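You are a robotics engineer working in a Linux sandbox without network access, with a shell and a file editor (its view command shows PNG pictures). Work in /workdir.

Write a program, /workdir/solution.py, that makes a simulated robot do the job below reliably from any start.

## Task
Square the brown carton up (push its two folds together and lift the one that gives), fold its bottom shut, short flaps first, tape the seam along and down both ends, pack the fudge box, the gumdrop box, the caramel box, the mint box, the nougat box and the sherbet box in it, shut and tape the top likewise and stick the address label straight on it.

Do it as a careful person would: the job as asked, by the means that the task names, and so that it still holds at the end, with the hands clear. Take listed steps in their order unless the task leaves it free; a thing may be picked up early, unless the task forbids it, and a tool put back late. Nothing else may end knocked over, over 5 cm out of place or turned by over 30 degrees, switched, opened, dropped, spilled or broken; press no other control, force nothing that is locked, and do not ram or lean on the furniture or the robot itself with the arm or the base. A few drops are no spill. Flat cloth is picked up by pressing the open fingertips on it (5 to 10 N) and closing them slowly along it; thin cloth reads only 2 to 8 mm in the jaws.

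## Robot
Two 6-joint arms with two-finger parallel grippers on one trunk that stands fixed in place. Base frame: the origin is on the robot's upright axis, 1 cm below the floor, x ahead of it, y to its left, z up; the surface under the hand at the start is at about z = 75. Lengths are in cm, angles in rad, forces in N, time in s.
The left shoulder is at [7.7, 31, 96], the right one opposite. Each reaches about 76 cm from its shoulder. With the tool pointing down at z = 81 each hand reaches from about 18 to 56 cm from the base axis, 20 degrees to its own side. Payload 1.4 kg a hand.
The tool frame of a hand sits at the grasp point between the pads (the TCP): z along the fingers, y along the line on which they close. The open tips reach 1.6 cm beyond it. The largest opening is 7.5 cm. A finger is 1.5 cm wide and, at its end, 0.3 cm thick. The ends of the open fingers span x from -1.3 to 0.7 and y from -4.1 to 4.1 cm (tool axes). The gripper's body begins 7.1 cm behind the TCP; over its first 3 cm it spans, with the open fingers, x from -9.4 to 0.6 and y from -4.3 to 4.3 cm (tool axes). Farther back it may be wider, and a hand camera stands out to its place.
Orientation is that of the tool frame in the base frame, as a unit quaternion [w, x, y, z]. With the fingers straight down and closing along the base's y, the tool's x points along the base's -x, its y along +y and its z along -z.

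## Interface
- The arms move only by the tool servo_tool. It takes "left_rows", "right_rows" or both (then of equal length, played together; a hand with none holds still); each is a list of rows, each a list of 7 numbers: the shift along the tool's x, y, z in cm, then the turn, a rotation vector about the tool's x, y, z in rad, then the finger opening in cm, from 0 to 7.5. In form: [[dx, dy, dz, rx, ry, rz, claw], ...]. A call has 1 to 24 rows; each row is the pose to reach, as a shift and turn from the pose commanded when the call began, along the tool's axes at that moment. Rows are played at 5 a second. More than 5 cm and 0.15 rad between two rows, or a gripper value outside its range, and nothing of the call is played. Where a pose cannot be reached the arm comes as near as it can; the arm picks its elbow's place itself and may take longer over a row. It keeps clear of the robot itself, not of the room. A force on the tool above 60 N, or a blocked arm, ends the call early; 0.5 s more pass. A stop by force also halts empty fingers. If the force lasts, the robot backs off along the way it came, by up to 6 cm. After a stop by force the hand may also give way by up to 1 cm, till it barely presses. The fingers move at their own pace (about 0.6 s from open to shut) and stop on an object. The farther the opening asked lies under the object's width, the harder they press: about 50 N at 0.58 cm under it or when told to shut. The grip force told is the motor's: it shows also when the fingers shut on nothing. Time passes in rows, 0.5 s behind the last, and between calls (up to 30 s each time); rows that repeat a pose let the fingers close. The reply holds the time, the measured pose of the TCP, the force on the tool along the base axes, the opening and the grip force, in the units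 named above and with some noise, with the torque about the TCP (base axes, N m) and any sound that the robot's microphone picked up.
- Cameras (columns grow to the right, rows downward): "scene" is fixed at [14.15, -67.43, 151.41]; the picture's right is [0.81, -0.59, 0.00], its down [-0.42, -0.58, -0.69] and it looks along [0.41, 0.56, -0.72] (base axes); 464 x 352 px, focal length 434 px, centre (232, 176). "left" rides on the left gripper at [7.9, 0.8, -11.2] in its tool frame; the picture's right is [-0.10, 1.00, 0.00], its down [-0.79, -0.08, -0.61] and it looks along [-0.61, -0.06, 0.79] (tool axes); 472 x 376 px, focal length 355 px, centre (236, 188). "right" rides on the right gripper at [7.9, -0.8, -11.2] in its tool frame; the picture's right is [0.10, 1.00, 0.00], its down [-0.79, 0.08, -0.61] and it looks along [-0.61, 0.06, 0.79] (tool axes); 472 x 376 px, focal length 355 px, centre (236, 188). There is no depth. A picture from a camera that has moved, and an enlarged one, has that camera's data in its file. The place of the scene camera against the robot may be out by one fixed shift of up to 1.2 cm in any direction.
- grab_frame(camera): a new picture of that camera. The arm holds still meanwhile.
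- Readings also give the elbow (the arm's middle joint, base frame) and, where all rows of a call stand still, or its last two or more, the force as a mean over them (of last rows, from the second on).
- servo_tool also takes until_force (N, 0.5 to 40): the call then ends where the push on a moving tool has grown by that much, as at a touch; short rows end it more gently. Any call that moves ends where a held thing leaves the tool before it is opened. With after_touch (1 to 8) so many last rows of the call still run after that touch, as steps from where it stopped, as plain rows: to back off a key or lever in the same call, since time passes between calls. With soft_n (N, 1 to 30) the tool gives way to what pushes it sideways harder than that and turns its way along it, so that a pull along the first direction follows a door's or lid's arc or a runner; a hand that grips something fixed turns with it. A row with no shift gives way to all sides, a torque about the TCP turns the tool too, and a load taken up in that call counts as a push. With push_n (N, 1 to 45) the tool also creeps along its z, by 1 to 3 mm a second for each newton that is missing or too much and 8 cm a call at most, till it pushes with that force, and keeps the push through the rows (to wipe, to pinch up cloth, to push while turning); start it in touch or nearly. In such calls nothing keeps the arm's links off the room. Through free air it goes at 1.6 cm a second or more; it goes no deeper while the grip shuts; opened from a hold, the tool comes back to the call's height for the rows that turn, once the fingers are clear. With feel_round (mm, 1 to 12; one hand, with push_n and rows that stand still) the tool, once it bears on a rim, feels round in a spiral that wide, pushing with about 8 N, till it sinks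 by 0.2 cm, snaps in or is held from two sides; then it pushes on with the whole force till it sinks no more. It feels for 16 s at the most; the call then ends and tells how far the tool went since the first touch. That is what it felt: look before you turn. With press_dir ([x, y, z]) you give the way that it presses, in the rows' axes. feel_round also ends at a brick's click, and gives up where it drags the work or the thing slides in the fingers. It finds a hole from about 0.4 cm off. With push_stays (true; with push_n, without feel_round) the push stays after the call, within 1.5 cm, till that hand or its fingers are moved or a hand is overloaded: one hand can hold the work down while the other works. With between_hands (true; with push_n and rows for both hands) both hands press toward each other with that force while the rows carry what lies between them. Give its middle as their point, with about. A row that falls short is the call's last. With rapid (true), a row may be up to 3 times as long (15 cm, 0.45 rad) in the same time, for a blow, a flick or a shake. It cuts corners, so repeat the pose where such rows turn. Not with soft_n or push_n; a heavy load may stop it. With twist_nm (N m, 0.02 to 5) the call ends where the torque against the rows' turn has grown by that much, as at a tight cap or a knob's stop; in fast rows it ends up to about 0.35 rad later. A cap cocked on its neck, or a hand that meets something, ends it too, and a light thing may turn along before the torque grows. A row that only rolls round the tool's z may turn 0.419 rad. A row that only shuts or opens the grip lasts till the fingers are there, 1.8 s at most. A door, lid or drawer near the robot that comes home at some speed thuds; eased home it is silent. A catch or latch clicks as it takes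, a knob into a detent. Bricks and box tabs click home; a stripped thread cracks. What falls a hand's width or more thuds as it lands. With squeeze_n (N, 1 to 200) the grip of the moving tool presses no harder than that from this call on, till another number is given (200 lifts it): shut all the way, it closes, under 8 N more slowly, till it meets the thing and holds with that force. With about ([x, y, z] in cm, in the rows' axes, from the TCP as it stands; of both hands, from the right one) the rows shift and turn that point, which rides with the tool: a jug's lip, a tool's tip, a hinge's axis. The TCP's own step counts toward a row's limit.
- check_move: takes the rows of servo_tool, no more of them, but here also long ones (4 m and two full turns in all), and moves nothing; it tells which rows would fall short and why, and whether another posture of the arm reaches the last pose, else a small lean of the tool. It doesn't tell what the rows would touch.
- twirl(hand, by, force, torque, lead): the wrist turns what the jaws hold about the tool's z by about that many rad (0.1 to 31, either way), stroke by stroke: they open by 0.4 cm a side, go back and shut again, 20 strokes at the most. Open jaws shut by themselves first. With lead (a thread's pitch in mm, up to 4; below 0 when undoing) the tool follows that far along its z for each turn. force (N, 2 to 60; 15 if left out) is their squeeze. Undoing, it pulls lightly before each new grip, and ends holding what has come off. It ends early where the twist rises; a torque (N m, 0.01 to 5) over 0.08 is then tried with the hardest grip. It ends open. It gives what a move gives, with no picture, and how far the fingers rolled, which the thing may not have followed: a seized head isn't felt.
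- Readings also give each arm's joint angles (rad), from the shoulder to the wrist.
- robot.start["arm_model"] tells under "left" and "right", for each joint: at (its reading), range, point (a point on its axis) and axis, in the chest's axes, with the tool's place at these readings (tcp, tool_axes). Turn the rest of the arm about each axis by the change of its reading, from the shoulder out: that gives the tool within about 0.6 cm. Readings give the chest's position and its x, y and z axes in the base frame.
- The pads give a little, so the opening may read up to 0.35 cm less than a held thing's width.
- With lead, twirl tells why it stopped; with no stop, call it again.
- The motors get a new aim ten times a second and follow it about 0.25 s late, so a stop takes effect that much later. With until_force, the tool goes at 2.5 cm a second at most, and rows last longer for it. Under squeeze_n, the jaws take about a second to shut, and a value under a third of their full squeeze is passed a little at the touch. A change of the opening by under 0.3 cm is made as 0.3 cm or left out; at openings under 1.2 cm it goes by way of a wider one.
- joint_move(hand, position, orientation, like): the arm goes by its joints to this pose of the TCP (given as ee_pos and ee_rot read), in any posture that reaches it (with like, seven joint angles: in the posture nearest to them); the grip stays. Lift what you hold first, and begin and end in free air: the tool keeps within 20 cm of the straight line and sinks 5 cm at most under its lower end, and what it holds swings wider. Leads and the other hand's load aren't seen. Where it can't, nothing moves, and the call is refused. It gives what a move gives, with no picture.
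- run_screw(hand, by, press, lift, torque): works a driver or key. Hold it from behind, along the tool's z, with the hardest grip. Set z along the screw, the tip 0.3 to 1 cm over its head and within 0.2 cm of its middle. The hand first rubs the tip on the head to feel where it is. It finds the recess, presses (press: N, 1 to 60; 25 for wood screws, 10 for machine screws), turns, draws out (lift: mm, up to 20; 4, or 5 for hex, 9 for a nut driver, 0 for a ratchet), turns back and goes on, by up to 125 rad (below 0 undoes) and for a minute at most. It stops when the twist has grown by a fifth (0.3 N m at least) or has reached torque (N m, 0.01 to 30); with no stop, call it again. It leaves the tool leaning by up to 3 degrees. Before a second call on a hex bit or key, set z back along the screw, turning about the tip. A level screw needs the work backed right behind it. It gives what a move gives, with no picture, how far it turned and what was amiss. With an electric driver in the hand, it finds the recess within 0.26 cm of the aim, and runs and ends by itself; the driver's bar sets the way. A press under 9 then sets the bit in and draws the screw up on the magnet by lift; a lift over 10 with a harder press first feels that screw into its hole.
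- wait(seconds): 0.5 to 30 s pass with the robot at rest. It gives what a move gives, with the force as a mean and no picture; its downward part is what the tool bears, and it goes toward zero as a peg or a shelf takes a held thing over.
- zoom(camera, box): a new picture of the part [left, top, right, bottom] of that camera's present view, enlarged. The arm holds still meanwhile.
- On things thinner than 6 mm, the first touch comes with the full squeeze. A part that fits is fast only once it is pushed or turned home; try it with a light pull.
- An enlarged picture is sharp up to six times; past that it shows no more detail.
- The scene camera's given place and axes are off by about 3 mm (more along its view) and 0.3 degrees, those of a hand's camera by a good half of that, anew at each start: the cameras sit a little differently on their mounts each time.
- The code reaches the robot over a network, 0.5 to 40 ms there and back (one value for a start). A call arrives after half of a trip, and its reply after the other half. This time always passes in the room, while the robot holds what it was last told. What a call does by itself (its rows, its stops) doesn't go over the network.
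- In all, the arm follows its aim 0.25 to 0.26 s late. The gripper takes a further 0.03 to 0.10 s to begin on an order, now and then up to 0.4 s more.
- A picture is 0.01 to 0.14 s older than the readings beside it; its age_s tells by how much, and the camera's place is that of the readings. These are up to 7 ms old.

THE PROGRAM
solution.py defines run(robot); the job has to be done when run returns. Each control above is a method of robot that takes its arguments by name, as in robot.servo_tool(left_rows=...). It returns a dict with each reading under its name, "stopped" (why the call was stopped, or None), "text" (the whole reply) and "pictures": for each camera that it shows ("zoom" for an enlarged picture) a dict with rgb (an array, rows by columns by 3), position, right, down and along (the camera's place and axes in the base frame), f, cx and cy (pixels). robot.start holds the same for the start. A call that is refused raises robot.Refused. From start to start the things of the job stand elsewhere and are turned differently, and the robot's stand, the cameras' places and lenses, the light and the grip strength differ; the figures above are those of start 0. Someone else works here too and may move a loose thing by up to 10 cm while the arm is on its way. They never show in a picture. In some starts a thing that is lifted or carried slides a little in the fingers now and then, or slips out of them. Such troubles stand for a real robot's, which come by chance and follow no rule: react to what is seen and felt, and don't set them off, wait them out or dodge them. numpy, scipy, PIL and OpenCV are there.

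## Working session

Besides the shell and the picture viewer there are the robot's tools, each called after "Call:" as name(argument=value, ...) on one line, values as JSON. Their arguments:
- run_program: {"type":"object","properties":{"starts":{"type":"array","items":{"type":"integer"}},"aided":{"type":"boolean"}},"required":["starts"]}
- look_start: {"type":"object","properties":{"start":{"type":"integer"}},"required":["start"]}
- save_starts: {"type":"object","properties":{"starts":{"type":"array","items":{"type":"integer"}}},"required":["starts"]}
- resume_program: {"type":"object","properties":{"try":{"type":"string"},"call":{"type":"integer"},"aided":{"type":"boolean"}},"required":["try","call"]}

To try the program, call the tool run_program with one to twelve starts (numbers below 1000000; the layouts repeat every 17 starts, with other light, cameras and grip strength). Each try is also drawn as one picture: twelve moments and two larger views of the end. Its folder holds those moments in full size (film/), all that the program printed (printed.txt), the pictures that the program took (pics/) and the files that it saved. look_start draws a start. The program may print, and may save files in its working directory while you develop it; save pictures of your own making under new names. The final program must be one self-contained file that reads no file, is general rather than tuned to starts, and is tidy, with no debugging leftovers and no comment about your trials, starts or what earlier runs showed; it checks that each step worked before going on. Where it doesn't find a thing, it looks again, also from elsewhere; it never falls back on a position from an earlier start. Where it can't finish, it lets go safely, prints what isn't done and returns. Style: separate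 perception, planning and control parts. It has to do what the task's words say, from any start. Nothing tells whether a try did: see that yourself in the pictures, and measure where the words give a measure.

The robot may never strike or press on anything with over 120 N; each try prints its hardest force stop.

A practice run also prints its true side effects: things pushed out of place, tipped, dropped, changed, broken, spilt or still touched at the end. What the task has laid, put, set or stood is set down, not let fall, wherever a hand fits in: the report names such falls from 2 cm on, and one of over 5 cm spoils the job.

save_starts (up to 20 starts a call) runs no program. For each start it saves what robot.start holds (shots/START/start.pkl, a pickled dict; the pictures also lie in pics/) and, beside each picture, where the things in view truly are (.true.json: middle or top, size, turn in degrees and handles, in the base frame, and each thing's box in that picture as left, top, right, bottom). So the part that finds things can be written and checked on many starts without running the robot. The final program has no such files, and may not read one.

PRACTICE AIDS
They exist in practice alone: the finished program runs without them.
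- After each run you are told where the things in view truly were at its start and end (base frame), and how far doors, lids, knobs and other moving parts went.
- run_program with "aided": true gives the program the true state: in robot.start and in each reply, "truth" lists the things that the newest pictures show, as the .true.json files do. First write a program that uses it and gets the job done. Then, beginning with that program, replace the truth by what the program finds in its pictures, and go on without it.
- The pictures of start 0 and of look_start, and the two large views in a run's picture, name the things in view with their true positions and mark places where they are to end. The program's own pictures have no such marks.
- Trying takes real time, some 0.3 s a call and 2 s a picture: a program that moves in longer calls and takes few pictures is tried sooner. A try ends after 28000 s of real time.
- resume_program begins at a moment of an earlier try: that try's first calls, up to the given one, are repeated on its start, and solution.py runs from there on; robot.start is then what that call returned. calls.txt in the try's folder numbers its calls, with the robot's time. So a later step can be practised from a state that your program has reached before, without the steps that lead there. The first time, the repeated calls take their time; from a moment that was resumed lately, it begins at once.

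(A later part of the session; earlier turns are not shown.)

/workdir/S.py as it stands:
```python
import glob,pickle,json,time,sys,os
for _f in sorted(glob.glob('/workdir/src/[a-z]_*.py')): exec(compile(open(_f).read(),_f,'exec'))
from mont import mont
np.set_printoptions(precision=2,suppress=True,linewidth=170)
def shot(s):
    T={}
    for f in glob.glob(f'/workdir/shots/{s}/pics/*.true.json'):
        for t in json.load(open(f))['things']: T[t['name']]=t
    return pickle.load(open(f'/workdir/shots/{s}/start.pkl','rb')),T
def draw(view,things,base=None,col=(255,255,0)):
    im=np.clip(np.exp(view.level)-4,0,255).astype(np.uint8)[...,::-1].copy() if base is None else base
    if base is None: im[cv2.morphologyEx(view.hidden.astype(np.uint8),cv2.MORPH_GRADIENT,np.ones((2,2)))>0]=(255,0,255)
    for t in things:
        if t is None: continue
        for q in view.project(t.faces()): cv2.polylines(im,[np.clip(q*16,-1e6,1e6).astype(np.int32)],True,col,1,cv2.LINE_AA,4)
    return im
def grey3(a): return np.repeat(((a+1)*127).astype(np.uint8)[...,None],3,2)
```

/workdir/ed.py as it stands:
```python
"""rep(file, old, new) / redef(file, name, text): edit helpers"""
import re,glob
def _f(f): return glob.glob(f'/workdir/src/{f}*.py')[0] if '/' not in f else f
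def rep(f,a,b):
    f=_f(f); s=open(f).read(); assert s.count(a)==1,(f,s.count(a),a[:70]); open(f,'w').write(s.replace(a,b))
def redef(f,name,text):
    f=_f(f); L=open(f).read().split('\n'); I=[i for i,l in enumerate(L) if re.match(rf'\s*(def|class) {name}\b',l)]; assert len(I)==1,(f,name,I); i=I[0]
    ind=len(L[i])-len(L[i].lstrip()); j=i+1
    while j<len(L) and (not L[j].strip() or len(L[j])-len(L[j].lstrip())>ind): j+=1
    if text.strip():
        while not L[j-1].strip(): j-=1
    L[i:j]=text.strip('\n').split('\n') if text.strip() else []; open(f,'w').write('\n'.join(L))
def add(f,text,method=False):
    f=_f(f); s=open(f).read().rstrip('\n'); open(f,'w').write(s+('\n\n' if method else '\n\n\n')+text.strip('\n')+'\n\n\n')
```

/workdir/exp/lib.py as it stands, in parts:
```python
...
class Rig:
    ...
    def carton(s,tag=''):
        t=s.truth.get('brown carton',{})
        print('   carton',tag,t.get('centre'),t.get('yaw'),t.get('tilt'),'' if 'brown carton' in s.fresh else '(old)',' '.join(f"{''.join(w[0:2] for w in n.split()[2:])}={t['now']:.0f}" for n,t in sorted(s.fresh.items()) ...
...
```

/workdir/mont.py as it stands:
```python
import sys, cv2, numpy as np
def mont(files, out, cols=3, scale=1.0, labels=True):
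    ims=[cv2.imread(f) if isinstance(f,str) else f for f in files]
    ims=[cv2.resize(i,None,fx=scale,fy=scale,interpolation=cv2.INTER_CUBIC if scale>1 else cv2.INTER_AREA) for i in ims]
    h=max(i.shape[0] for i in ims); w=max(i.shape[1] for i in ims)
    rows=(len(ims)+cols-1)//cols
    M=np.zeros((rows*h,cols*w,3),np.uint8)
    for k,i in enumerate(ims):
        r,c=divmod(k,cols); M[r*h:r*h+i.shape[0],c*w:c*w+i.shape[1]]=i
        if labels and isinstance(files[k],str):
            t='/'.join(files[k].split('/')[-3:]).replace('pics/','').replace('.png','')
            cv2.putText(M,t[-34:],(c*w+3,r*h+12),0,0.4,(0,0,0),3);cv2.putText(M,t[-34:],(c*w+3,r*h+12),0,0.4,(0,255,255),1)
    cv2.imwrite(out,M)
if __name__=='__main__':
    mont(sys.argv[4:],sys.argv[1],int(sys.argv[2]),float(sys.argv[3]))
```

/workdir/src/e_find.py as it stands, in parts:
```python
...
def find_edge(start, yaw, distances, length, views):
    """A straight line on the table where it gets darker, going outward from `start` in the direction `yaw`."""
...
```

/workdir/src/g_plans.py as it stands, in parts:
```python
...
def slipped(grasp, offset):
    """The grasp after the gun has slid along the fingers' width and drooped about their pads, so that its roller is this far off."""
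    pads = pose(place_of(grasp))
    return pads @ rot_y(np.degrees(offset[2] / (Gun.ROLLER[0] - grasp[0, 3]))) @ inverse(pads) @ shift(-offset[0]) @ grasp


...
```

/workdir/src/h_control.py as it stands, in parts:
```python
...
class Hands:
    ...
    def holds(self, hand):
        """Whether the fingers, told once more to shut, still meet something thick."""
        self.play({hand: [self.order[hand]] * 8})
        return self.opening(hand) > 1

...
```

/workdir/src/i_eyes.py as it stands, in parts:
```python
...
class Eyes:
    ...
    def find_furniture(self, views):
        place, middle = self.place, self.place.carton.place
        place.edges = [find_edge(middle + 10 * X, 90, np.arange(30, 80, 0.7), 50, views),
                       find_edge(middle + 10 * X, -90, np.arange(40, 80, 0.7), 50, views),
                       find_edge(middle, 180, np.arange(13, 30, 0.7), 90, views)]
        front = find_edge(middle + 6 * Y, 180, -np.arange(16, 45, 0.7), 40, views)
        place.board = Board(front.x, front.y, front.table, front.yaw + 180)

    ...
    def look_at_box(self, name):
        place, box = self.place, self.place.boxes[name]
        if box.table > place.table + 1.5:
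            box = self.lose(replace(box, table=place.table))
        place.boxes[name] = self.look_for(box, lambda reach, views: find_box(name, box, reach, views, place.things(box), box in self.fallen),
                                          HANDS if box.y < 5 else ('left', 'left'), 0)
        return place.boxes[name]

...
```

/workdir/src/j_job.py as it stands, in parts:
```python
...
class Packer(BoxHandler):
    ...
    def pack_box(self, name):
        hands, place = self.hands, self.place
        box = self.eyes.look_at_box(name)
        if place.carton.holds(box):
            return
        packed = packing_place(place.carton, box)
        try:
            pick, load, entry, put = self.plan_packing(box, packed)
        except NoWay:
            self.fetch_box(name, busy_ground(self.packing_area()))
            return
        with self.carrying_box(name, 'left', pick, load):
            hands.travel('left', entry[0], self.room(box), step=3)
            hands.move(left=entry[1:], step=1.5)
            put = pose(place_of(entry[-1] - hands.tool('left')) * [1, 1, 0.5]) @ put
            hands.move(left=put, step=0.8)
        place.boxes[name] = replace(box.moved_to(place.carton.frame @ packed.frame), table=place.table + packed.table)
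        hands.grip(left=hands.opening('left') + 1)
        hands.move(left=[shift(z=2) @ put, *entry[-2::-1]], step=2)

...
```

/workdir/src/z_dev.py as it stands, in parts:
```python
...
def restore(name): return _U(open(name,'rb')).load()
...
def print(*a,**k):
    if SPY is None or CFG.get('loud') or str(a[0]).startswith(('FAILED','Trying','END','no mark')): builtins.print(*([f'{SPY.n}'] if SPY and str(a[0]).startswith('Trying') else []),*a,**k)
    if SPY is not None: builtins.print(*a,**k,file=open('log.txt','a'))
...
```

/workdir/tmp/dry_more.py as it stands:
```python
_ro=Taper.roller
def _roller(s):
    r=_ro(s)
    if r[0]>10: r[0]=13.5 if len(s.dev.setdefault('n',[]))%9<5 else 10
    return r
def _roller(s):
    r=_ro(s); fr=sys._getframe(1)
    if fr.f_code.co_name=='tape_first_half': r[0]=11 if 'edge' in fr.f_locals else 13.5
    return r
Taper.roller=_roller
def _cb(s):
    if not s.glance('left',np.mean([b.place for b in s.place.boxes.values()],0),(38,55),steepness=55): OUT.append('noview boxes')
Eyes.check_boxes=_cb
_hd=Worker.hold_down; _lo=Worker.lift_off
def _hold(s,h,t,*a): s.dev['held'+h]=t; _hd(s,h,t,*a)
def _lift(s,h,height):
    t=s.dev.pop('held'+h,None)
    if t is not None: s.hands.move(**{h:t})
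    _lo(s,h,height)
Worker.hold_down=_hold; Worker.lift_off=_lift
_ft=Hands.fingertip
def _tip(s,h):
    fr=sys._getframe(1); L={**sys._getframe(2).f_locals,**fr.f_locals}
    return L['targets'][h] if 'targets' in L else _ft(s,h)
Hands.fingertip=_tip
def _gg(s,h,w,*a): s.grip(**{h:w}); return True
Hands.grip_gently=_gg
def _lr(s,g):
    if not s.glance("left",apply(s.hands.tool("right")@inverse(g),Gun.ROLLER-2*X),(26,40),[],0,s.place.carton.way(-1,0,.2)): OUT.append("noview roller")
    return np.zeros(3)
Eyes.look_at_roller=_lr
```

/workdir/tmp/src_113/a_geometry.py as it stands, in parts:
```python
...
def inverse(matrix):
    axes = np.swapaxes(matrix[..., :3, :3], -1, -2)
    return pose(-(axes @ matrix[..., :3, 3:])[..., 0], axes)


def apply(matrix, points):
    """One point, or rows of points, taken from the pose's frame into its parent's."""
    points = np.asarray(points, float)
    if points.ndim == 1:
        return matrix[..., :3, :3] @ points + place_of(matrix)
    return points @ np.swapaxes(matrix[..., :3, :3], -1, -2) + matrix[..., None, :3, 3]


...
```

```bash
cd /workdir && export PYTHONPATH=$PYTHONPATH:.:tmp OMP_NUM_THREADS=1 OPENBLAS_NUM_THREADS=1 && ./show find_edge Workplace; cat > tmp/ed_.py <<'E'
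from S import *
import glob,collections
D=collections.defaultdict(list)
for f in sorted(glob.glob('runs/09[2-9]*/mark0.pkl')+glob.glob('runs/1*/mark0.pkl')):
    r=f.split('/')[1]; n=int(r.split('start')[1]); P=restore(f)[0].place; m=P.carton.place+10*X
    D[n%17].append((r,[(-apply(inverse(e.frame),m)[0],e.yaw) for e in [*P.edges,P.board]],max(b.y for b in P.boxes.values())-m[1],m[1]-P.gun.y))
for L in sorted(D):
    A=np.array([d[1] for d in D[L]]); M=np.median(A,0); print(L,len(A),M.round(0).astype(int).tolist(),'box %.0f gun %.0f'%D[L][0][2:],[(d[0][:3]+d[0][9:],i,a[i].round(0).tolist()) for d,a in zip(D[L],A) for i in range(4) if (np.abs(a[i]-M[i])>[3,3.5]).any()])
E
python tmp/ed_.py
```

```text
# e_find.py
def find_edge(start, yaw, distances, length, views):
    """A straight line on the table where it gets darker, going outward from `start` in the direction `yaw`."""
    distance, turn = grid(distances, range(-16, 17, 2))
    guesses = Thing(start[0] + distance * cos(yaw), start[1] + distance * sin(yaw), start[2], yaw + turn)
    along = np.linspace(-length / 2, length / 2, 24)
    return best_contrast(guesses, views, [4 * view.level[..., 1] for view in views],
                         vec(-0.8, along, 0), vec(0.8, along, 0))[0]
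# c_things.py
class Workplace:
    """Where everything was last seen. The table's edges have their x pointing off it."""
    carton: Carton = None
    gun: Gun = None
    label: Label = None
    board: Board = None
    boxes: dict = field(default_factory=dict)
    edges: list = field(default_factory=list)

    table = property(lambda self: self.carton.table)

    def things(self, *without):
        things = [self.carton, self.gun, self.label, self.board, *self.boxes.values()]
        return [thing for thing in things if thing and not any(thing is other for other in without)]

    def inside_edges(self, points):
        return np.min([(edge.place - points) @ edge.way(1, 0, 0) for edge in self.edges], 0)
0 5 [[75, 86], [56, -94], [27, 176], [24, 356]] box 52 gun 35 []
1 6 [[65, 84], [65, -96], [28, 176], [23, 354]] box 47 gun 45 []
2 4 [[68, 94], [64, -88], [26, 180], [23, 3]] box 53 gun 38 [('112138', 2, [26.0, -178.0])]
3 4 [[57, 93], [73, -88], [36, -176], [10, 4]] box 39 gun 46 []
4 5 [[66, 88], [66, -92], [28, 178], [23, 358]] box 46 gun 46 []
5 4 [[68, 88], [63, -92], [29, 178], [23, 359]] box 51 gun 39 []
6 6 [[67, 90], [63, -92], [32, 178], [19, 358]] box 48 gun 41 [('100108', 0, [66.0, 94.0])]
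7 6 [[68, 89], [62, -90], [23, 180], [26, 359]] box 50 gun 41 []
8 4 [[67, 86], [63, -96], [28, 180], [20, 354]] box 49 gun 35 []
9 5 [[65, 94], [66, -88], [27, -176], [24, 4]] box 50 gun 51 []
10 3 [[64, 90], [67, -92], [26, 178], [22, 354]] box 42 gun 36 []
11 5 [[65, 86], [66, -94], [23, 178], [24, 356]] box 44 gun 45 [('112130', 1, [65.0, -98.0]), ('114130', 0, [37.0, 80.0])]
12 6 [[64, 84], [67, -96], [26, 177], [23, 353]] box 45 gun 43 []
13 3 [[65, 84], [65, -96], [28, 176], [23, 354]] box 41 gun 44 []
14 6 [[66, 92], [64, -88], [28, -178], [24, 2]] box 48 gun 46 []
15 2 [[62, 88], [68, -91], [23, 178], [28, 358]] box 46 gun 50 []
16 4 [[57, 85], [73, -96], [26, 174], [20, 346]] box 44 gun 54 []
```

```bash
cd /workdir && export PYTHONPATH=$PYTHONPATH:.:tmp OMP_NUM_THREADS=1 OPENBLAS_NUM_THREADS=1 && python - <<'E'
from ed import *
rep('i_','''        place.edges = [find_edge(middle + 10 * X, 90, np.arange(30, 80, 0.7), 50, views),
                       find_edge(middle + 10 * X, -90, np.arange(40, 80, 0.7), 50, views),''','''        leftmost, rightmost = max(box.y for box in place.boxes.values()) - middle[1], middle[1] - place.gun.y
        place.edges = [find_edge(middle + 10 * X, 90, leftmost + np.arange(4, 35, 0.7), 50, views),
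                       find_edge(middle + 10 * X, -90, rightmost + np.arange(4, 40, 0.7), 50, views),''')
rep('j_','''        box = self.eyes.look_at_box(name)
        if place.carton.holds(box):
            return
''','''        box = self.eyes.look_at_box(name)
        if place.carton.holds(box):
            return
''')
E
rm runs/114_*/mark*
./build; time python dry.py 2>&1 | cut -c1-200
```

```text
0 (45,-16,-48) 20s real
1 (45,-17,-48) 19s real
2 (40,-6,-42) 22s real
3 (42,-6,-41) 19s real
4 (42,-6,-41) 22s real
5 (42,-6,-42) 23s real
6 (42,-6,-40) 21s real
7 (42,-6,-40) 22s real
8 (42,-6,-40) 22s real
9 (45,-11,-41) 22s real
10 (45,-12,-47) 21s real
11 (40,-6,-43) 19s real
12 (42,-6,-41) 22s real
13 (42,-6,-41) 19s real
14 (45,-8,-43) 19s real
15 (41,-6,-42) 19s real
16 (43,-6,-39) 19s real
real	3m4.586s
user	5m17.088s
sys	0m25.915s
```

```bash
cd /workdir && ./show covered beyond_outline around; cp -r src tmp/src_115
```

```text
# d_vision.py
def covered(faces, points):
    """Which points lie behind one of the rectangular faces, in a camera's frame."""
    origin = faces[..., 0, :]
    first, second = faces[..., 1, :] - origin, faces[..., 3, :] - origin
    axes = np.stack([np.cross(first, second), first / norm(first)[..., None] ** 2,
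                     second / norm(second)[..., None] ** 2]).astype(np.float32)
    offsets = (axes * origin).sum(-1, keepdims=True).astype(np.float32)
    along = axes @ np.swapaxes(points, -1, -2).astype(np.float32)
    part = offsets[0] / (along[0] + 1e-9)
    within = (np.abs(part * along[1:] - offsets[1:] - 0.5) < 0.5).all(0)
    return (within & (part > 0) & (part < 1 - 0.6 / norm(points)[..., None, :])).any(-2)
# d_vision.py
def beyond_outline(faces, rays):
    """By what angle each ray misses the outline of the faces (negative within it), in a camera's frame."""
    sides = unit(np.cross(faces, np.roll(faces, -1, -2)))
    sides *= -np.sign((sides * faces.mean(-2, keepdims=True)).sum(-1, keepdims=True))
    misses = sides.astype(np.float32).reshape(-1, 3) @ rays.astype(np.float32).T
    return misses.reshape(*sides.shape[:-1], -1).max(-2).min(-2)
# e_find.py
def around(thing, reach, step, yaws):
    """Guesses within reach of a thing."""
    offsets = np.arange(-reach, reach + 0.1, step)
    x, y, yaw = grid(thing.x + offsets, thing.y + offsets, thing.yaw + np.asarray(yaws))
    return replace(thing, x=x, y=y, yaw=yaw)
```

Call:
run_program(starts=[133,140,142,145,150,151,152,153,154,155,156,157], aided=true)

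```text
start 133: the program ran to its end; ended at 2842 s after 1935 calls; force stops 0; side effects: none; picture: runs/115_start133/film.png
truly, at the start (base frame, cm): brown carton middle [48.8, -2.9, 74.6], turned -87.0 degrees; fudge box middle [53.2, 22.4, 76.0], turned -127.0 degrees; brown carton inside top [44.4, -3.1, 83.3], turned -87.0 degrees; gumdrop box middle [42.6, 36.7, 75.8], turned -137.0 degrees; caramel box middle [61.4, 36.7, 76.0], turned -79.0 degrees; mint box middle [39.3, 25.2, 75.5], turned -94.0 degrees; nougat box middle [67.9, 14.8, 75.8], turned -3.0 degrees; sherbet box middle [72.3, 2.1, 75.9], turned -174.0 degrees; address label middle [68.4, -37.6, 82.0], turned -87.0 degrees; brown carton front bottom flap middle [39.4, -3.3, 74.6], turned to 0.0 degrees (shut 90.0, open 0.0); brown carton back bottom flap middle [40.2, -20.3, 75.6], turned to 0.0 degrees (shut 90.0, open 0.0); brown carton left bottom flap middle [39.7, 0.2, 75.3], turned to 0.0 degrees (shut 90.0, open 0.0); brown carton right bottom flap middle [40.8, -23.8, 74.9], turned to -0.0 degrees (shut 90.0, open 0.0); brown carton back wall middle [49.6, -19.9, 75.6], turned to 178.0 degrees (shut 90.0, open 0.0); brown carton left wall middle [48.7, 0.6, 75.3], turned to 2.0 degrees (shut 90.0, open 0.0); brown carton right wall middle [49.7, -23.4, 74.9], turned to 2.0 degrees (shut 90.0, open 0.0)
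truly, at the end (base frame, cm): brown carton middle [52.7, -2.9, 79.7], turned -39.0 degrees; address label middle [68.4, -37.6, 82.0], turned -87.0 degrees; brown carton back top flap middle [44.9, -13.3, 84.7], turned to 90.2 degrees (shut 90.0, open 0.0); brown carton right wall middle [57.0, -17.4, 79.7], turned to 88.4 degrees (shut 90.0, open 0.0); brown carton back wall middle [42.2, -16.7, 79.7], turned to 91.6 degrees (shut 90.0, open 0.0); red tape gun middle [63.9, -46.7, 77.3], turned 135.0 degrees; label feeder middle [71.0, -37.4, 78.2], turned -87.0 degrees; brown carton front top flap middle [50.0, -6.2, 84.7], turned to 90.3 degrees (shut 90.0, open 0.0); brown carton left top flap middle [41.4, -4.8, 84.3], turned to 90.4 degrees (shut 90.0, open 0.0); brown carton left wall middle [37.9, -2.2, 79.7], turned to 88.4 degrees (shut 90.0, open 0.0)
truly, parts that move: brown carton front bottom flap turns from 90 (shut) to 0 (open) degrees: 0 at the start, -21.8 to 90.4 on the way, 90 at the end; brown carton back bottom flap turns from 90 (shut) to 0 (open) degrees: 0 at the start, -20.6 to 90.4 on the way, 90 at the end; brown carton left bottom flap turns from 90 (shut) to 0 (open) degrees: 0 at the start, -0.5 to 159.9 on the way, 89.7 at the end; brown carton right bottom flap turns from 90 (shut) to 0 (open) degrees: -0 at the start, -0.2 to 156.4 on the way, 89.7 at the end; brown carton back wall turns from 90 (shut) to 0 (open) degrees: 178 at the start, 45 to 178 on the way, 91.6 at the end; brown carton left wall turns from 90 (shut) to 0 (open) degrees: 2 at the start, 2 to 133.7 on the way, 88.4 at the end; brown carton right wall turns from 90 (shut) to 0 (open) degrees: 2 at the start, 2 to 135 on the way, 88.4 at the end; brown carton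 left top flap turns from 90 (shut) to 0 (open) degrees: 0 at the start, -37.1 to 151.2 on the way, 90.4 at the end
s no way to push the gun within reach
1630 Trying again: there is no way to push the gun within reach
1639 Trying again: there is no way to push the gun within reach
1648 Trying again: there is no way to push the gun within reach
1657 Trying again: there is no way to push the gun within reach
1666 Trying again: there is no way to push the gun within reach
1675 Trying again: there is no way to push the gun within reach
1684 Trying again: there is no way to push the gun within reach
1693 Trying again: there is no way to push the gun within reach
1702 Trying again: there is no way to push the gun within reach
1706 Trying again: there is no way to push the gun within reach
1715 Trying again: there is no way to push the gun within reach
1724 Trying again: there is no way to push the gun within reach
1733 Trying again: there is no way to push the gun within reach
1742 Trying again: there is no way to push the gun within reach
1751 Trying again: there is no way to push the gun within reach
1760 Trying again: there is no way to push the gun within reach
1769 Trying again: there is no way to push the gun within reach
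1778 Trying again: there is no way to push the gun within reach
1787 Trying again: there is no way to push the gun within reach
1796 Trying again: there is no way to push the gun within reach
1805 Trying again: there is no way to push the gun within reach
1814 Trying again: there is no way to push the gun within reach
1818 Trying again: there is no way to push the gun within reach
1827 Trying again: there is no way to push the gun within reach
1836 Trying again: there is no way to push the gun within reach
1845 Trying again: there is no way to push the gun within reach
1854 Trying again: there is no way to push the gun within reach
1863 Trying again: there is no way to push the gun within reach
1872 Trying again: there is no way to push the gun within reach
1881 Trying again: there is no way to push the gun within reach
1890 Trying again: there is no way to push the gun within reach
1899 Trying again: there is no way to push the gun within reach
1908 Trying again: there is no way to push the gun within reach
1917 Trying again: there is no way to push the gun within reach
1926 Trying again: there is no way to push the gun within reach
1930 Trying again: there is no way to push the gun within reach
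FAILED tape the top 1934 NoWay('there is no way to push the gun within reach') plan_nudge:1688 < plan_gun_nudge:1706 < attempt:2640 < until:2384 < until:2391

start 140: the program ran to its end; ended at 2665 s after 1580 calls; force stops 0; side effects: none; picture: runs/115_start140/film.png
truly, at the start (base frame, cm): brown carton middle [40.3, -9.7, 74.9], turned -92.0 degrees; fudge box middle [31.1, 8.1, 76.5], turned 19.0 degrees; brown carton inside top [35.8, -9.5, 83.5], turned -92.0 degrees; gumdrop box middle [43.0, 9.1, 76.1], turned -100.0 degrees; caramel box middle [63.5, -10.9, 76.4], turned -90.0 degrees; mint box middle [44.9, 27.9, 75.8], turned -153.0 degrees; nougat box middle [60.0, 2.7, 76.1], turned 16.0 degrees; sherbet box middle [55.2, 23.7, 76.3], turned 161.0 degrees; address label middle [56.9, -45.9, 82.2], turned -92.0 degrees; brown carton back bottom flap middle [30.2, -26.3, 75.8], turned to 0.0 degrees (shut 90.0, open 0.0); brown carton back wall middle [39.6, -26.7, 75.8], turned to 178.0 degrees (shut 90.0, open 0.0); brown carton front bottom flap middle [30.9, -9.3, 74.9], turned to 0.0 degrees (shut 90.0, open 0.0); brown carton left bottom flap middle [31.4, -5.8, 75.6], turned to 0.0 degrees (shut 90.0, open 0.0); brown carton back top flap middle [49.0, -27.0, 75.8], turned to 0.0 degrees (shut 90.0, open 0.0); brown carton left wall middle [40.4, -6.2, 75.6], turned to 2.0 degrees (shut 90.0, open 0.0); brown carton front top flap middle [49.6, -10.0, 74.9], turned to 0.0 degrees (shut 90.0, open 0.0)
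truly, at the end (base frame, cm): brown carton middle [57.0, -10.0, 79.9], turned -31.0 degrees; address label middle [51.2, -21.0, 85.2], turned 61.0 degrees
truly, parts that move: brown carton back bottom flap turns from 90 (shut) to 0 (open) degrees: 0 at the start, -23 to 90.4 on the way, 90 at the end; brown carton back wall turns from 90 (shut) to 0 (open) degrees: 178 at the start, 45 to 178 on the way, 91.5 at the end; brown carton front bottom flap turns from 90 (shut) to 0 (open) degrees: 0 at the start, -1.1 to 90.5 on the way, 90 at the end; brown carton left bottom flap turns from 90 (shut) to 0 (open) degrees: 0 at the start, -1.3 to 162.6 on the way, 89.7 at the end; brown carton back top flap turns from 90 (shut) to 0 (open) degrees: 0 at the start, -19.5 to 90.3 on the way, 90.1 at the end; brown carton left wall turns from 90 (shut) to 0 (open) degrees: 2 at the start, 2 to 132.9 on the way, 88.5 at the end; brown carton front top flap turns from 90 (shut) to 0 (open) degrees: 0 at the start, -23.9 to 90.4 on the way, 90.1 at the end; brown carton left top flap turns from 90 (shut) to 0 (open) degrees: 0 at the start, -34.7 to 155.5 on the way, 93.1 at the end
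117 Trying again: a move was cut short (stopped in row 2 (left hand): the held thing left the tool; the commanded pose is now the measured one)
141 Trying again: the fudge box has been moved
691 Trying again: the roller does not get over the edge
726 Trying again: a move was cut short (stopped in row 8 (right hand): the held thing left the tool; the commanded pose is now the measured one)
773 Trying again: the roller does not get over the edge
END  T(52.4,-17.4,-31) t0 c88 bt90 ft90 lt93 label [ 0.5 -3.7  5.3] 2.3 [85.2, 85.2] gun (array([0.5, 0.2, 0. ]), 1.0)

start 142: the program ran to its end; ended at 2362 s after 1406 calls; force stops 0; side effects: none; picture: runs/115_start142/film.png
truly, at the start (base frame, cm): brown carton middle [45.2, -4.4, 74.2], turned -111.0 degrees; fudge box middle [27.3, 17.7, 75.6], turned -115.0 degrees; brown carton inside top [41.0, -2.8, 82.8], turned -111.0 degrees; gumdrop box middle [29.5, 27.8, 75.3], turned -112.0 degrees; caramel box middle [41.0, 22.1, 75.5], turned -98.0 degrees; mint box middle [63.0, 19.7, 75.0], turned -176.0 degrees; nougat box middle [50.8, 17.8, 75.3], turned -84.0 degrees; sherbet box middle [41.2, 35.2, 75.4], turned 2.0 degrees; address label middle [64.1, -36.0, 81.5], turned -113.0 degrees; brown carton back bottom flap middle [30.4, -16.9, 75.1], turned to 0.0 degrees (shut 90.0, open 0.0); brown carton right bottom flap middle [29.5, -20.4, 74.5], turned to -0.0 degrees (shut 90.0, open 0.0); brown carton back wall middle [39.2, -20.3, 75.1], turned to 178.0 degrees (shut 90.0, open 0.0); brown carton front bottom flap middle [36.4, -1.0, 74.2], turned to 0.0 degrees (shut 90.0, open 0.0); brown carton right wall middle [37.9, -23.6, 74.5], turned to 2.0 degrees (shut 90.0,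 open 0.0); brown carton left bottom flap middle [38.0, 2.1, 74.8], turned to 0.0 degrees (shut 90.0, open 0.0); brown carton left wall middle [46.4, -1.1, 74.8], turned to 2.0 degrees (shut 90.0, open 0.0)
truly, at the end (base frame, cm): brown carton middle [58.9, 8.9, 79.2], turned -2.0 degrees; address label middle [59.0, -3.8, 84.5], turned -92.0 degrees
truly, parts that move: brown carton back bottom flap turns from 90 (shut) to 0 (open) degrees: 0 at the start, -23.1 to 90.4 on the way, 90 at the end; brown carton right bottom flap turns from 90 (shut) to 0 (open) degrees: -0 at the start, -0.1 to 160 on the way, 89.7 at the end; brown carton back wall turns from 90 (shut) to 0 (open) degrees: 178 at the start, 45 to 178 on the way, 91.2 at the end; brown carton front bottom flap turns from 90 (shut) to 0 (open) degrees: 0 at the start, -3.3 to 90.4 on the way, 90 at the end; brown carton right wall turns from 90 (shut) to 0 (open) degrees: 2 at the start, 2 to 135 on the way, 88.8 at the end; brown carton left bottom flap turns from 90 (shut) to 0 (open) degrees: 0 at the start, -0.8 to 160.5 on the way, 89.7 at the end; brown carton left wall turns from 90 (shut) to 0 (open) degrees: 2 at the start, 2 to 132.3 on the way, 88.8 at the end; brown carton left top flap turns from 90 (shut) to 0 (open) degrees: 0 at the start, -34.6 to 138.2 on the way, 89.9 at the end
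531 Trying again: the tape gun does not hang as it should
END  T(59.0,0.6,-2) t0 c89 bt90 ft90 lt90 rt90 label [ 0.5 -4.   5.3] 0.4 [84.5, 84.5] gun (array([0.1, 0.5, 0. ]), 2.0)

start 145: the program ran to its end; ended at 1341 s after 831 calls; force stops 0; side effects: none; picture: runs/115_start145/film.png
truly, at the start (base frame, cm): brown carton middle [47.4, -7.9, 73.6], turned -95.0 degrees; fudge box middle [37.1, 10.5, 75.2], turned 0.0 degrees; brown carton inside top [43.0, -7.5, 82.3], turned -95.0 degrees; gumdrop box middle [39.6, 21.1, 74.9], turned -3.0 degrees; caramel box middle [49.8, 20.9, 75.1], turned 105.0 degrees; mint box middle [71.9, 11.1, 74.6], turned -58.0 degrees; nougat box middle [51.1, 11.0, 74.9], turned 88.0 degrees; sherbet box middle [52.2, 33.8, 75.0], turned -160.0 degrees; address label middle [70.2, -36.0, 81.0], turned -91.0 degrees; brown carton back bottom flap middle [36.6, -24.0, 74.6], turned to 0.0 degrees (shut 90.0, open 0.0); brown carton front bottom flap middle [38.1, -7.1, 73.6], turned to 0.0 degrees (shut 90.0, open 0.0); brown carton left bottom flap middle [38.8, -3.6, 74.3], turned to 0.0 degrees (shut 90.0, open 0.0); brown carton right bottom flap middle [36.7, -27.5, 73.9], turned to -0.0 degrees (shut 90.0, open 0.0); brown carton back wall middle [46.0, -24.8, 74.6], turned to 178.0 degrees (shut 90.0, open 0.0); brown carton left wall middle [47.7, -4.4, 74.3], turned to 2.0 degrees (shut 90.0, open 0.0); brown carton right wall middle [45.7, -28.3, 73.9], turned to 2.0 degrees (shut 90.0, open 0.0)
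truly, at the end (base frame, cm): brown carton middle [38.3, -17.7, 87.1], turned -44.0 degrees; fudge box middle [37.0, 42.3, 75.2], turned 112.0 degrees; brown carton inside top [44.4, -11.4, 91.6], turned -44.0 degrees; gumdrop box middle [47.0, 43.6, 74.9], turned 109.0 degrees; caramel box middle [42.7, 33.1, 75.1], turned 95.0 degrees; mint box middle [56.0, 22.6, 74.6], turned -98.0 degrees; nougat box middle [57.9, 45.2, 74.9], turned 106.0 degrees; sherbet box middle [52.2, 33.8, 75.0], turned -160.0 degrees; address label middle [70.2, -36.0, 81.0], turned -91.0 degrees; brown carton left wall middle [35.6, -2.9, 87.1], turned to 90.1 degrees (shut 90.0, open 0.0); brown carton left bottom flap middle [38.7, -5.9, 91.4], turned to 95.5 degrees (shut 90.0, open 0.0); brown carton front bottom flap middle [41.4, -14.6, 92.1], turned to 90.5 degrees (shut 90.0, open 0.0); brown carton right bottom flap middle [50.0, -16.9, 91.4], turned to 95.0 degrees (shut 90.0, open 0.0); brown carton back bottom flap middle [47.4, -8.3, 92.1], turned to 90.6 degrees (shut 90.0, open 0.0); brown carton left top flap middle [35.7, -2.9, 78.1], turned to 0.2 degrees (shut 90.0, open 0.0); brown carton right wall middle [53.1, -19.9, 87.1], turned to 90.1 degrees (shut 90.0, open 0.0)
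truly, parts that move: brown carton back bottom flap turns from 90 (shut) to 0 (open) degrees: 0 at the start, -21.5 to 90.6 on the way, 90.6 at the end; brown carton front bottom flap turns from 90 (shut) to 0 (open) degrees: 0 at the start, -7.3 to 90.6 on the way, 90.5 at the end; brown carton left bottom flap turns from 90 (shut) to 0 (open) degrees: 0 at the start, -0.6 to 160 on the way, 95.5 at the end; brown carton right bottom flap turns from 90 (shut) to 0 (open) degrees: -0 at the start, -0 to 157.4 on the way, 95 at the end; brown carton back wall turns from 90 (shut) to 0 (open) degrees: 178 at the start, 45 to 178 on the way, 89.9 at the end; brown carton left wall turns from 90 (shut) to 0 (open) degrees: 2 at the start, 2 to 108.4 on the way, 90.1 at the end; brown carton right wall turns from 90 (shut) to 0 (open) degrees: 2 at the start, 2 to 135 on the way, 90.1 at the end; brown carton left top flap turns from 90 (shut) to 0 (open) degrees: 0 at the start, 0 to 0.2 on the way, 0.2 at the end
611 Trying again: the roller does not get over the edge
676 Trying again: the roller does not get over the edge
741 Trying again: the roller does not get over the edge
806 Trying again: the roller does not get over the edge
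FAILED tape the bottom 830 Trouble('the roller does not get over the edge') tape_first_half:3183 < g:3454 < lay_strip:3230 < <lambda>:3240 < attempt:2719

start 150: the program ran to its end; ended at 994 s after 636 calls; force stops 0; side effects: none; picture: runs/115_start150/film.png
truly, at the start (base frame, cm): brown carton middle [48.8, -2.9, 74.6], turned -87.0 degrees; fudge box middle [53.2, 22.4, 76.0], turned -127.0 degrees; brown carton inside top [44.4, -3.1, 83.3], turned -87.0 degrees; gumdrop box middle [42.6, 36.7, 75.8], turned -137.0 degrees; caramel box middle [61.4, 36.7, 76.0], turned -79.0 degrees; mint box middle [39.3, 25.2, 75.5], turned -94.0 degrees; nougat box middle [67.9, 14.8, 75.8], turned -3.0 degrees; sherbet box middle [72.3, 2.1, 75.9], turned -174.0 degrees; address label middle [68.4, -37.6, 82.0], turned -87.0 degrees; brown carton back bottom flap middle [40.2, -20.3, 75.6], turned to 0.0 degrees (shut 90.0, open 0.0); brown carton front bottom flap middle [39.4, -3.3, 74.6], turned to 0.0 degrees (shut 90.0, open 0.0); brown carton left bottom flap middle [39.7, 0.2, 75.3], turned to 0.0 degrees (shut 90.0, open 0.0); brown carton back wall middle [49.6, -19.9, 75.6], turned to 178.0 degrees (shut 90.0, open 0.0); brown carton left wall middle [48.7, 0.6, 75.3], turned to 2.0 degrees (shut 90.0, open 0.0); brown carton back top flap middle [59.0, -19.5, 75.6], turned to 0.0 degrees (shut 90.0, open 0.0); brown carton front top flap middle [58.2, -2.5, 74.6], turned to 0.0 degrees (shut 90.0, open 0.0)
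truly, at the end (base frame, cm): brown carton middle [48.8, -2.9, 74.6], turned -87.0 degrees; fudge box middle [53.2, 22.4, 76.0], turned -127.0 degrees; brown carton inside top [44.4, -3.1, 83.3], turned -87.0 degrees; gumdrop box middle [42.6, 36.7, 75.8], turned -137.0 degrees; caramel box middle [62.0, 40.4, 76.0], turned -117.0 degrees; mint box middle [48.2, 46.9, 75.5], turned -68.0 degrees; nougat box middle [54.7, 37.2, 75.8], turned -26.0 degrees; sherbet box middle [37.4, 46.5, 75.9], turned -58.0 degrees; address label middle [68.4, -37.6, 82.0], turned -87.0 degrees; label feeder middle [71.0, -37.4, 78.2], turned -87.0 degrees; brown carton back top flap middle [59.0, -19.5, 75.6], turned to 0.0 degrees (shut 90.0, open 0.0); brown carton back wall middle [49.6, -19.9, 75.6], turned to 178.0 degrees (shut 90.0, open 0.0); brown carton left wall middle [48.7, 0.6, 75.3], turned to 2.0 degrees (shut 90.0, open 0.0); brown carton left top flap middle [57.6, 1.0, 75.3], turned to 0.0 degrees (shut 90.0, open 0.0); brown carton left bottom flap middle [39.7, 0.2, 75.3], turned to 0.0 degrees (shut 90.0, open 0.0); brown carton front top flap middle [58.2, -2.5, 74.6], turned to 0.0 degrees (shut 90.0, open 0.0)
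truly, parts that move: brown carton back bottom flap turns from 90 (shut) to 0 (open) degrees: 0 at the start, 0 to 0 on the way, 0 at the end; brown carton front bottom flap turns from 90 (shut) to 0 (open) degrees: 0 at the start, 0 to 0 on the way, 0 at the end; brown carton left bottom flap turns from 90 (shut) to 0 (open) degrees: 0 at the start, 0 to 0 on the way, 0 at the end; brown carton back wall turns from 90 (shut) to 0 (open) degrees: 178 at the start, 178 to 178 on the way, 178 at the end; brown carton left wall turns from 90 (shut) to 0 (open) degrees: 2 at the start, 2 to 2 on the way, 2 at the end; brown carton back top flap turns from 90 (shut) to 0 (open) degrees: 0 at the start, 0 to 0 on the way, 0 at the end; brown carton front top flap turns from 90 (shut) to 0 (open) degrees: 0 at the start, 0 to 0 on the way, 0 at the end; brown carton left top flap turns from 90 (shut) to 0 (open) degrees: 0 at the start, 0 to 0 on the way, 0 at the end
229 Trying again: the box is not to be seen
250 Trying again: the box is not to be seen
271 Trying again: the box is not to be seen
292 Trying again: the box is not to be seen
313 Trying again: the box is not to be seen
334 Trying again: the box is not to be seen
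355 Trying again: the box is not to be seen
376 Trying again: the box is not to be seen
397 Trying again: the box is not to be seen
418 Trying again: the box is not to be seen
439 Trying again: the box is not to be seen
460 Trying again: the box is not to be seen
481 Trying again: the box is not to be seen
502 Trying again: the box is not to be seen
523 Trying again: the box is not to be seen
544 Trying again: the box is not to be seen
565 Trying again: the box is not to be seen
586 Trying again: the box is not to be seen
607 Trying again: the box is not to be seen
628 Trying again: the box is not to be seen
FAILED make room for the carton 635 Trouble('the box is not to be seen') look_for:2262 < look_at_box:2268 < g:3420 < g:3454 < fetch_box:2541

start 151: the program ran to its end; ended at 2212 s after 1250 calls; force stops 0; side effects: none; picture: runs/115_start151/film.png
truly, at the start (base frame, cm): brown carton middle [33.2, 3.5, 74.8], turned -82.0 degrees; fudge box middle [32.3, 29.4, 76.3], turned -21.0 degrees; brown carton inside top [28.8, 2.9, 83.4], turned -82.0 degrees; gumdrop box middle [52.6, 30.8, 76.0], turned 96.0 degrees; caramel box middle [68.1, 30.2, 76.2], turned -135.0 degrees; mint box middle [42.2, 23.6, 75.7], turned -89.0 degrees; nougat box middle [39.2, 41.5, 76.0], turned 2.0 degrees; sherbet box middle [62.8, -7.2, 76.1], turned -81.0 degrees; address label middle [59.9, -27.1, 82.1], turned -75.0 degrees; brown carton front bottom flap middle [23.9, 2.2, 74.8], turned to 0.0 degrees (shut 90.0, open 0.0); brown carton left bottom flap middle [23.8, 5.7, 75.4], turned to 0.0 degrees (shut 90.0, open 0.0); brown carton left wall middle [32.7, 7.0, 75.4], turned to 2.0 degrees (shut 90.0, open 0.0); brown carton back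 bottom flap middle [26.3, -14.7, 75.7], turned to 0.0 degrees (shut 90.0, open 0.0); brown carton back wall middle [35.6, -13.3, 75.7], turned to 178.0 degrees (shut 90.0, open 0.0); brown carton front top flap middle [42.5, 4.8, 74.8], turned to 0.0 degrees (shut 90.0, open 0.0); brown carton left top flap middle [41.6, 8.2, 75.4], turned to 0.0 degrees (shut 90.0, open 0.0)
truly, at the end (base frame, cm): brown carton middle [54.8, -0.8, 79.8], turned -34.0 degrees; address label middle [48.2, -11.3, 85.1], turned -128.0 degrees
truly, parts that move: brown carton front bottom flap turns from 90 (shut) to 0 (open) degrees: 0 at the start, -21.3 to 90.4 on the way, 90 at the end; brown carton left bottom flap turns from 90 (shut) to 0 (open) degrees: 0 at the start, 0 to 158.1 on the way, 89.7 at the end; brown carton left wall turns from 90 (shut) to 0 (open) degrees: 2 at the start, 2 to 133.4 on the way, 88.3 at the end; brown carton back bottom flap turns from 90 (shut) to 0 (open) degrees: 0 at the start, -23.8 to 90.4 on the way, 90 at the end; brown carton back wall turns from 90 (shut) to 0 (open) degrees: 178 at the start, 45 to 178 on the way, 91.7 at the end; brown carton front top flap turns from 90 (shut) to 0 (open) degrees: 0 at the start, -24.9 to 90.3 on the way, 90 at the end; brown carton left top flap turns from 90 (shut) to 0 (open) degrees: 0 at the start, -34.1 to 144.1 on the way, 89.9 at the end; brown carton back top flap turns from 90 (shut) to 0 (open) degrees: 0 at the start, -18.5 to 90.3 on the way, 90.1 at the end
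678 Trying again: a move was cut short (stopped in row 5 (left hand): the held thing left the tool; the commanded pose is now the measured one)
716 Trying again: a move was cut short (stopped in row 1 (left hand): the held thing left the tool; the commanded pose is now the measured one)
END  T(49.9,-7.8,-34) t0 c88 bt90 ft90 lt90 label [ 0.2 -3.7  5.3] -3.8 [85.0, 85.1] gun (array([0.2, 0.4, 0. ]), 0.0)

start 152: the program ran to its end; ended at 2247 s after 1234 calls; force stops 0; side effects: none; picture: runs/115_start152/film.png
truly, at the start (base frame, cm): fudge box middle [34.8, 20.0, 75.5], turned -2.0 degrees; brown carton inside top [35.8, -1.9, 82.6], turned -80.0 degrees; gumdrop box middle [50.8, 34.1, 75.2], turned -110.0 degrees; caramel box middle [60.0, 11.3, 75.4], turned -106.0 degrees; mint box middle [45.3, 17.8, 74.9], turned -117.0 degrees; nougat box middle [57.4, 23.6, 75.2], turned -157.0 degrees; sherbet box middle [64.0, -6.2, 75.3], turned 159.0 degrees; address label middle [65.3, -45.4, 81.3], turned -66.0 degrees; brown carton back bottom flap middle [33.9, -19.5, 74.9], turned to 0.0 degrees (shut 90.0, open 0.0); brown carton front bottom flap middle [31.0, -2.8, 73.9], turned to 0.0 degrees (shut 90.0, open 0.0); brown carton left bottom flap middle [30.8, 0.8, 74.6], turned to 0.0 degrees (shut 90.0, open 0.0); brown carton back wall middle [43.1, -17.9, 74.9], turned to 178.0 degrees (shut 90.0, open 0.0); brown carton left wall middle [39.6, 2.3, 74.6], turned to 2.0 degrees (shut 90.0, open 0.0); brown carton back top flap middle [52.4, -16.3, 74.9], turned to 0.0 degrees (shut 90.0, open 0.0); brown carton front top flap middle [49.5, 0.4, 73.9], turned to 0.0 degrees (shut 90.0, open 0.0); brown carton left top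 flap middle [48.5, 3.8, 74.6], turned to 0.0 degrees (shut 90.0, open 0.0)
truly, at the end (base frame, cm): brown carton middle [49.7, -1.5, 79.0], turned -38.0 degrees; address label middle [41.7, -12.0, 84.2], turned 55.0 degrees
truly, parts that move: brown carton back bottom flap turns from 90 (shut) to 0 (open) degrees: 0 at the start, -22 to 90.4 on the way, 90 at the end; brown carton front bottom flap turns from 90 (shut) to 0 (open) degrees: 0 at the start, -20.1 to 90.4 on the way, 90 at the end; brown carton left bottom flap turns from 90 (shut) to 0 (open) degrees: 0 at the start, -0.5 to 154.8 on the way, 89.7 at the end; brown carton back wall turns from 90 (shut) to 0 (open) degrees: 178 at the start, 45 to 178 on the way, 91.4 at the end; brown carton left wall turns from 90 (shut) to 0 (open) degrees: 2 at the start, 2 to 109.2 on the way, 88.6 at the end; brown carton back top flap turns from 90 (shut) to 0 (open) degrees: 0 at the start, 0 to 90.3 on the way, 90.3 at the end; brown carton front top flap turns from 90 (shut) to 0 (open) degrees: 0 at the start, -21.5 to 90.4 on the way, 89.8 at the end; brown carton left top flap turns from 90 (shut) to 0 (open) degrees: 0 at the start, -33.4 to 159.3 on the way, 95.2 at the end
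END  T(45.0,-8.7,-38) t0 c89 bt90 ft90 lt95 rt90 label [-0.1 -4.6  5.2] 2.7 [84.2, 84.3] gun (array([0.5, 0.2, 0. ]), 1.0)

start 153: the program ran to its end; ended at 2527 s after 1400 calls; force stops 0; side effects: none; picture: runs/115_start153/film.png
truly, at the start (base frame, cm): fudge box middle [38.7, 12.8, 76.7], turned -3.0 degrees; brown carton inside top [42.6, -12.9, 83.8], turned -98.0 degrees; gumdrop box middle [43.8, 29.8, 76.4], turned -14.0 degrees; caramel box middle [67.9, 15.6, 76.6], turned -75.0 degrees; mint box middle [53.1, 19.8, 76.1], turned 42.0 degrees; nougat box middle [74.0, -3.4, 76.4], turned -162.0 degrees; sherbet box middle [66.1, 30.1, 76.5], turned 49.0 degrees; address label middle [63.0, -40.9, 82.5], turned -94.0 degrees; brown carton front bottom flap middle [37.8, -12.2, 75.1], turned to 0.0 degrees (shut 90.0, open 0.0); brown carton left bottom flap middle [38.6, -8.8, 75.8], turned to 0.0 degrees (shut 90.0, open 0.0); brown carton back bottom flap middle [35.5, -29.1, 76.1], turned to 0.0 degrees (shut 90.0, open 0.0); brown carton left wall middle [47.5, -10.0, 75.8], turned to 2.0 degrees (shut 90.0, open 0.0); brown carton right bottom flap middle [35.4, -32.6, 75.4], turned to -0.0 degrees (shut 90.0, open 0.0); brown carton back wall middle [44.8, -30.3, 76.1], turned to 178.0 degrees (shut 90.0, open 0.0); brown carton right wall middle [44.3, -33.8, 75.4], turned to 2.0 degrees (shut 90.0, open 0.0); brown carton left top flap middle [56.4, -11.2, 75.8], turned to 0.0 degrees (shut 90.0, open 0.0)
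truly, at the end (base frame, cm): brown carton middle [51.0, 0.0, 80.2], turned -35.0 degrees; address label middle [44.3, -11.0, 85.5], turned -124.0 degrees
truly, parts that move: brown carton front bottom flap turns from 90 (shut) to 0 (open) degrees: 0 at the start, -4.2 to 90.4 on the way, 90 at the end; brown carton left bottom flap turns from 90 (shut) to 0 (open) degrees: 0 at the start, -0.6 to 160.4 on the way, 89.7 at the end; brown carton back bottom flap turns from 90 (shut) to 0 (open) degrees: 0 at the start, -18.6 to 90.5 on the way, 90 at the end; brown carton left wall turns from 90 (shut) to 0 (open) degrees: 2 at the start, 2 to 109.5 on the way, 88.7 at the end; brown carton right bottom flap turns from 90 (shut) to 0 (open) degrees: -0 at the start, -0.1 to 161.3 on the way, 89.7 at the end; brown carton back wall turns from 90 (shut) to 0 (open) degrees: 178 at the start, 45 to 178 on the way, 91.3 at the end; brown carton right wall turns from 90 (shut) to 0 (open) degrees: 2 at the start, 2 to 135 on the way, 88.7 at the end; brown carton left top flap turns from 90 (shut) to 0 (open) degrees: 0 at the start, -34.9 to 161.3 on the way, 96.5 at the end
242 Trying again: the fingers do not catch the nougat box
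258 Trying again: the fingers do not catch the nougat box
276 Trying again: the fingers do not catch the nougat box
310 Trying again: the fingers do not catch the nougat box
END  T(46.3,-6.6,-34) t0 c89 bt90 ft90 lt96 rt90 label [ 0.5 -4.2  5.3] 0.5 [85.4, 85.5] gun (array([0.7, 0.3, 0. ]), 3.0)

start 154: the program ran to its end; ended at 2160 s after 1181 calls; force stops 0; side effects: none; picture: runs/115_start154/film.png
truly, at the start (base frame, cm): brown carton middle [46.5, -4.1, 74.3], turned -95.0 degrees; fudge box middle [42.2, 34.6, 75.9], turned 44.0 degrees; brown carton inside top [42.1, -3.7, 83.0], turned -95.0 degrees; gumdrop box middle [64.2, 24.8, 75.6], turned 28.0 degrees; caramel box middle [53.7, 21.0, 75.8], turned -161.0 degrees; mint box middle [40.2, 19.9, 75.3], turned 95.0 degrees; nougat box middle [65.6, -2.1, 75.6], turned 171.0 degrees; sherbet box middle [74.4, 9.6, 75.7], turned -69.0 degrees; address label middle [61.4, -41.0, 81.7], turned -95.0 degrees; brown carton front bottom flap middle [37.2, -3.3, 74.3], turned to 0.0 degrees (shut 90.0, open 0.0); brown carton back bottom flap middle [35.7, -20.2, 75.3], turned to 0.0 degrees (shut 90.0, open 0.0); brown carton left bottom flap middle [37.8, 0.2, 75.0], turned to 0.0 degrees (shut 90.0, open 0.0); brown carton back wall middle [45.0, -21.0, 75.3], turned to 178.0 degrees (shut 90.0, open 0.0); brown carton left wall middle [46.8, -0.6, 75.0], turned to 2.0 degrees (shut 90.0, open 0.0); brown carton front top flap middle [55.9, -4.9, 74.3], turned to 0.0 degrees (shut 90.0, open 0.0); brown carton back top flap middle [54.4, -21.8, 75.3], turned to 0.0 degrees (shut 90.0, open 0.0)
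truly, at the end (base frame, cm): brown carton middle [49.8, 0.4, 79.4], turned -37.0 degrees; address label middle [47.2, -3.4, 84.6], turned -127.0 degrees
truly, parts that move: brown carton front bottom flap turns from 90 (shut) to 0 (open) degrees: 0 at the start, -3.8 to 90.5 on the way, 90 at the end; brown carton back bottom flap turns from 90 (shut) to 0 (open) degrees: 0 at the start, -20.2 to 90.7 on the way, 90 at the end; brown carton left bottom flap turns from 90 (shut) to 0 (open) degrees: 0 at the start, -0.3 to 161.3 on the way, 89.7 at the end; brown carton back wall turns from 90 (shut) to 0 (open) degrees: 178 at the start, 45 to 178 on the way, 91 at the end; brown carton left wall turns from 90 (shut) to 0 (open) degrees: 2 at the start, 2 to 108.2 on the way, 89 at the end; brown carton front top flap turns from 90 (shut) to 0 (open) degrees: 0 at the start, -17.1 to 90.3 on the way, 90.3 at the end; brown carton back top flap turns from 90 (shut) to 0 (open) degrees: 0 at the start, 0 to 90.3 on the way, 89.8 at the end; brown carton left top flap turns from 90 (shut) to 0 (open) degrees: 0 at the start, -34.5 to 151.6 on the way, 90.8 at the end
140 Trying again: the fingers do not catch the nougat box
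END  T(45.3,-6.6,-37) t0 c89 bt90 ft90 lt91 rt90 label [0.  4.1 5.2] -0.3 [84.6, 84.7] gun (array([0.4, 0.3, 0. ]), 1.0)

start 155: the program ran to its end; ended at 2210 s after 1319 calls; force stops 0; side effects: none; picture: runs/115_start155/film.png
truly, at the start (base frame, cm): brown carton middle [34.9, -5.5, 74.8], turned -104.0 degrees; fudge box middle [19.7, 23.2, 76.3], turned -119.0 degrees; brown carton inside top [30.6, -4.4, 83.5], turned -104.0 degrees; gumdrop box middle [36.8, 18.5, 76.0], turned 158.0 degrees; caramel box middle [48.8, 10.9, 76.2], turned -96.0 degrees; mint box middle [46.9, 25.0, 75.7], turned -162.0 degrees; nougat box middle [25.4, 38.9, 76.0], turned -77.0 degrees; sherbet box middle [44.4, 35.3, 76.1], turned 137.0 degrees; address label middle [54.3, -30.1, 82.1], turned -94.0 degrees; brown carton left bottom flap middle [27.0, 0.1, 75.5], turned to 0.0 degrees (shut 90.0, open 0.0); brown carton front bottom flap middle [25.8, -3.2, 74.8], turned to 0.0 degrees (shut 90.0, open 0.0); brown carton left wall middle [35.8, -2.1, 75.5], turned to 2.0 degrees (shut 90.0, open 0.0); brown carton back bottom flap middle [21.7, -19.7, 75.8], turned to 0.0 degrees (shut 90.0, open 0.0); brown carton back wall middle [30.8, -21.9, 75.8], turned to 178.0 degrees (shut 90.0, open 0.0); brown carton left top flap middle [44.5, -4.3, 75.5], turned to 0.0 degrees (shut 90.0, open 0.0); brown carton front top flap middle [44.0, -7.8, 74.8], turned to 0.0 degrees (shut 90.0, open 0.0)
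truly, at the end (base frame, cm): brown carton middle [48.4, 5.7, 79.8], turned -41.0 degrees; address label middle [46.0, 2.1, 85.1], turned -129.0 degrees
truly, parts that move: brown carton left bottom flap turns from 90 (shut) to 0 (open) degrees: 0 at the start, 0 to 162.3 on the way, 89.7 at the end; brown carton front bottom flap turns from 90 (shut) to 0 (open) degrees: 0 at the start, -20.9 to 90.5 on the way, 90 at the end; brown carton left wall turns from 90 (shut) to 0 (open) degrees: 2 at the start, 2 to 109.8 on the way, 88.3 at the end; brown carton back bottom flap turns from 90 (shut) to 0 (open) degrees: 0 at the start, -22.6 to 90.5 on the way, 90 at the end; brown carton back wall turns from 90 (shut) to 0 (open) degrees: 178 at the start, 45 to 178 on the way, 91.7 at the end; brown carton left top flap turns from 90 (shut) to 0 (open) degrees: 0 at the start, -33.3 to 155.7 on the way, 92.7 at the end; brown carton front top flap turns from 90 (shut) to 0 (open) degrees: 0 at the start, -24.8 to 90.4 on the way, 90.3 at the end; brown carton right bottom flap turns from 90 (shut) to 0 (open) degrees: -0 at the start, -0.8 to 159.8 on the way, 89.7 at the end
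177 Trying again: the fingers do not meet the gumdrop box
END  T(43.4,-0.5,-40) t0 c88 bt90 ft90 lt93 rt90 label [0.3 4.4 5.3] 1.5 [85.0, 85.1] gun (array([1.8, 0.1, 0. ]), 0.0)

start 156: the program ran to its end; ended at 2085 s after 1159 calls; force stops 0; side effects: none; picture: runs/115_start156/film.png
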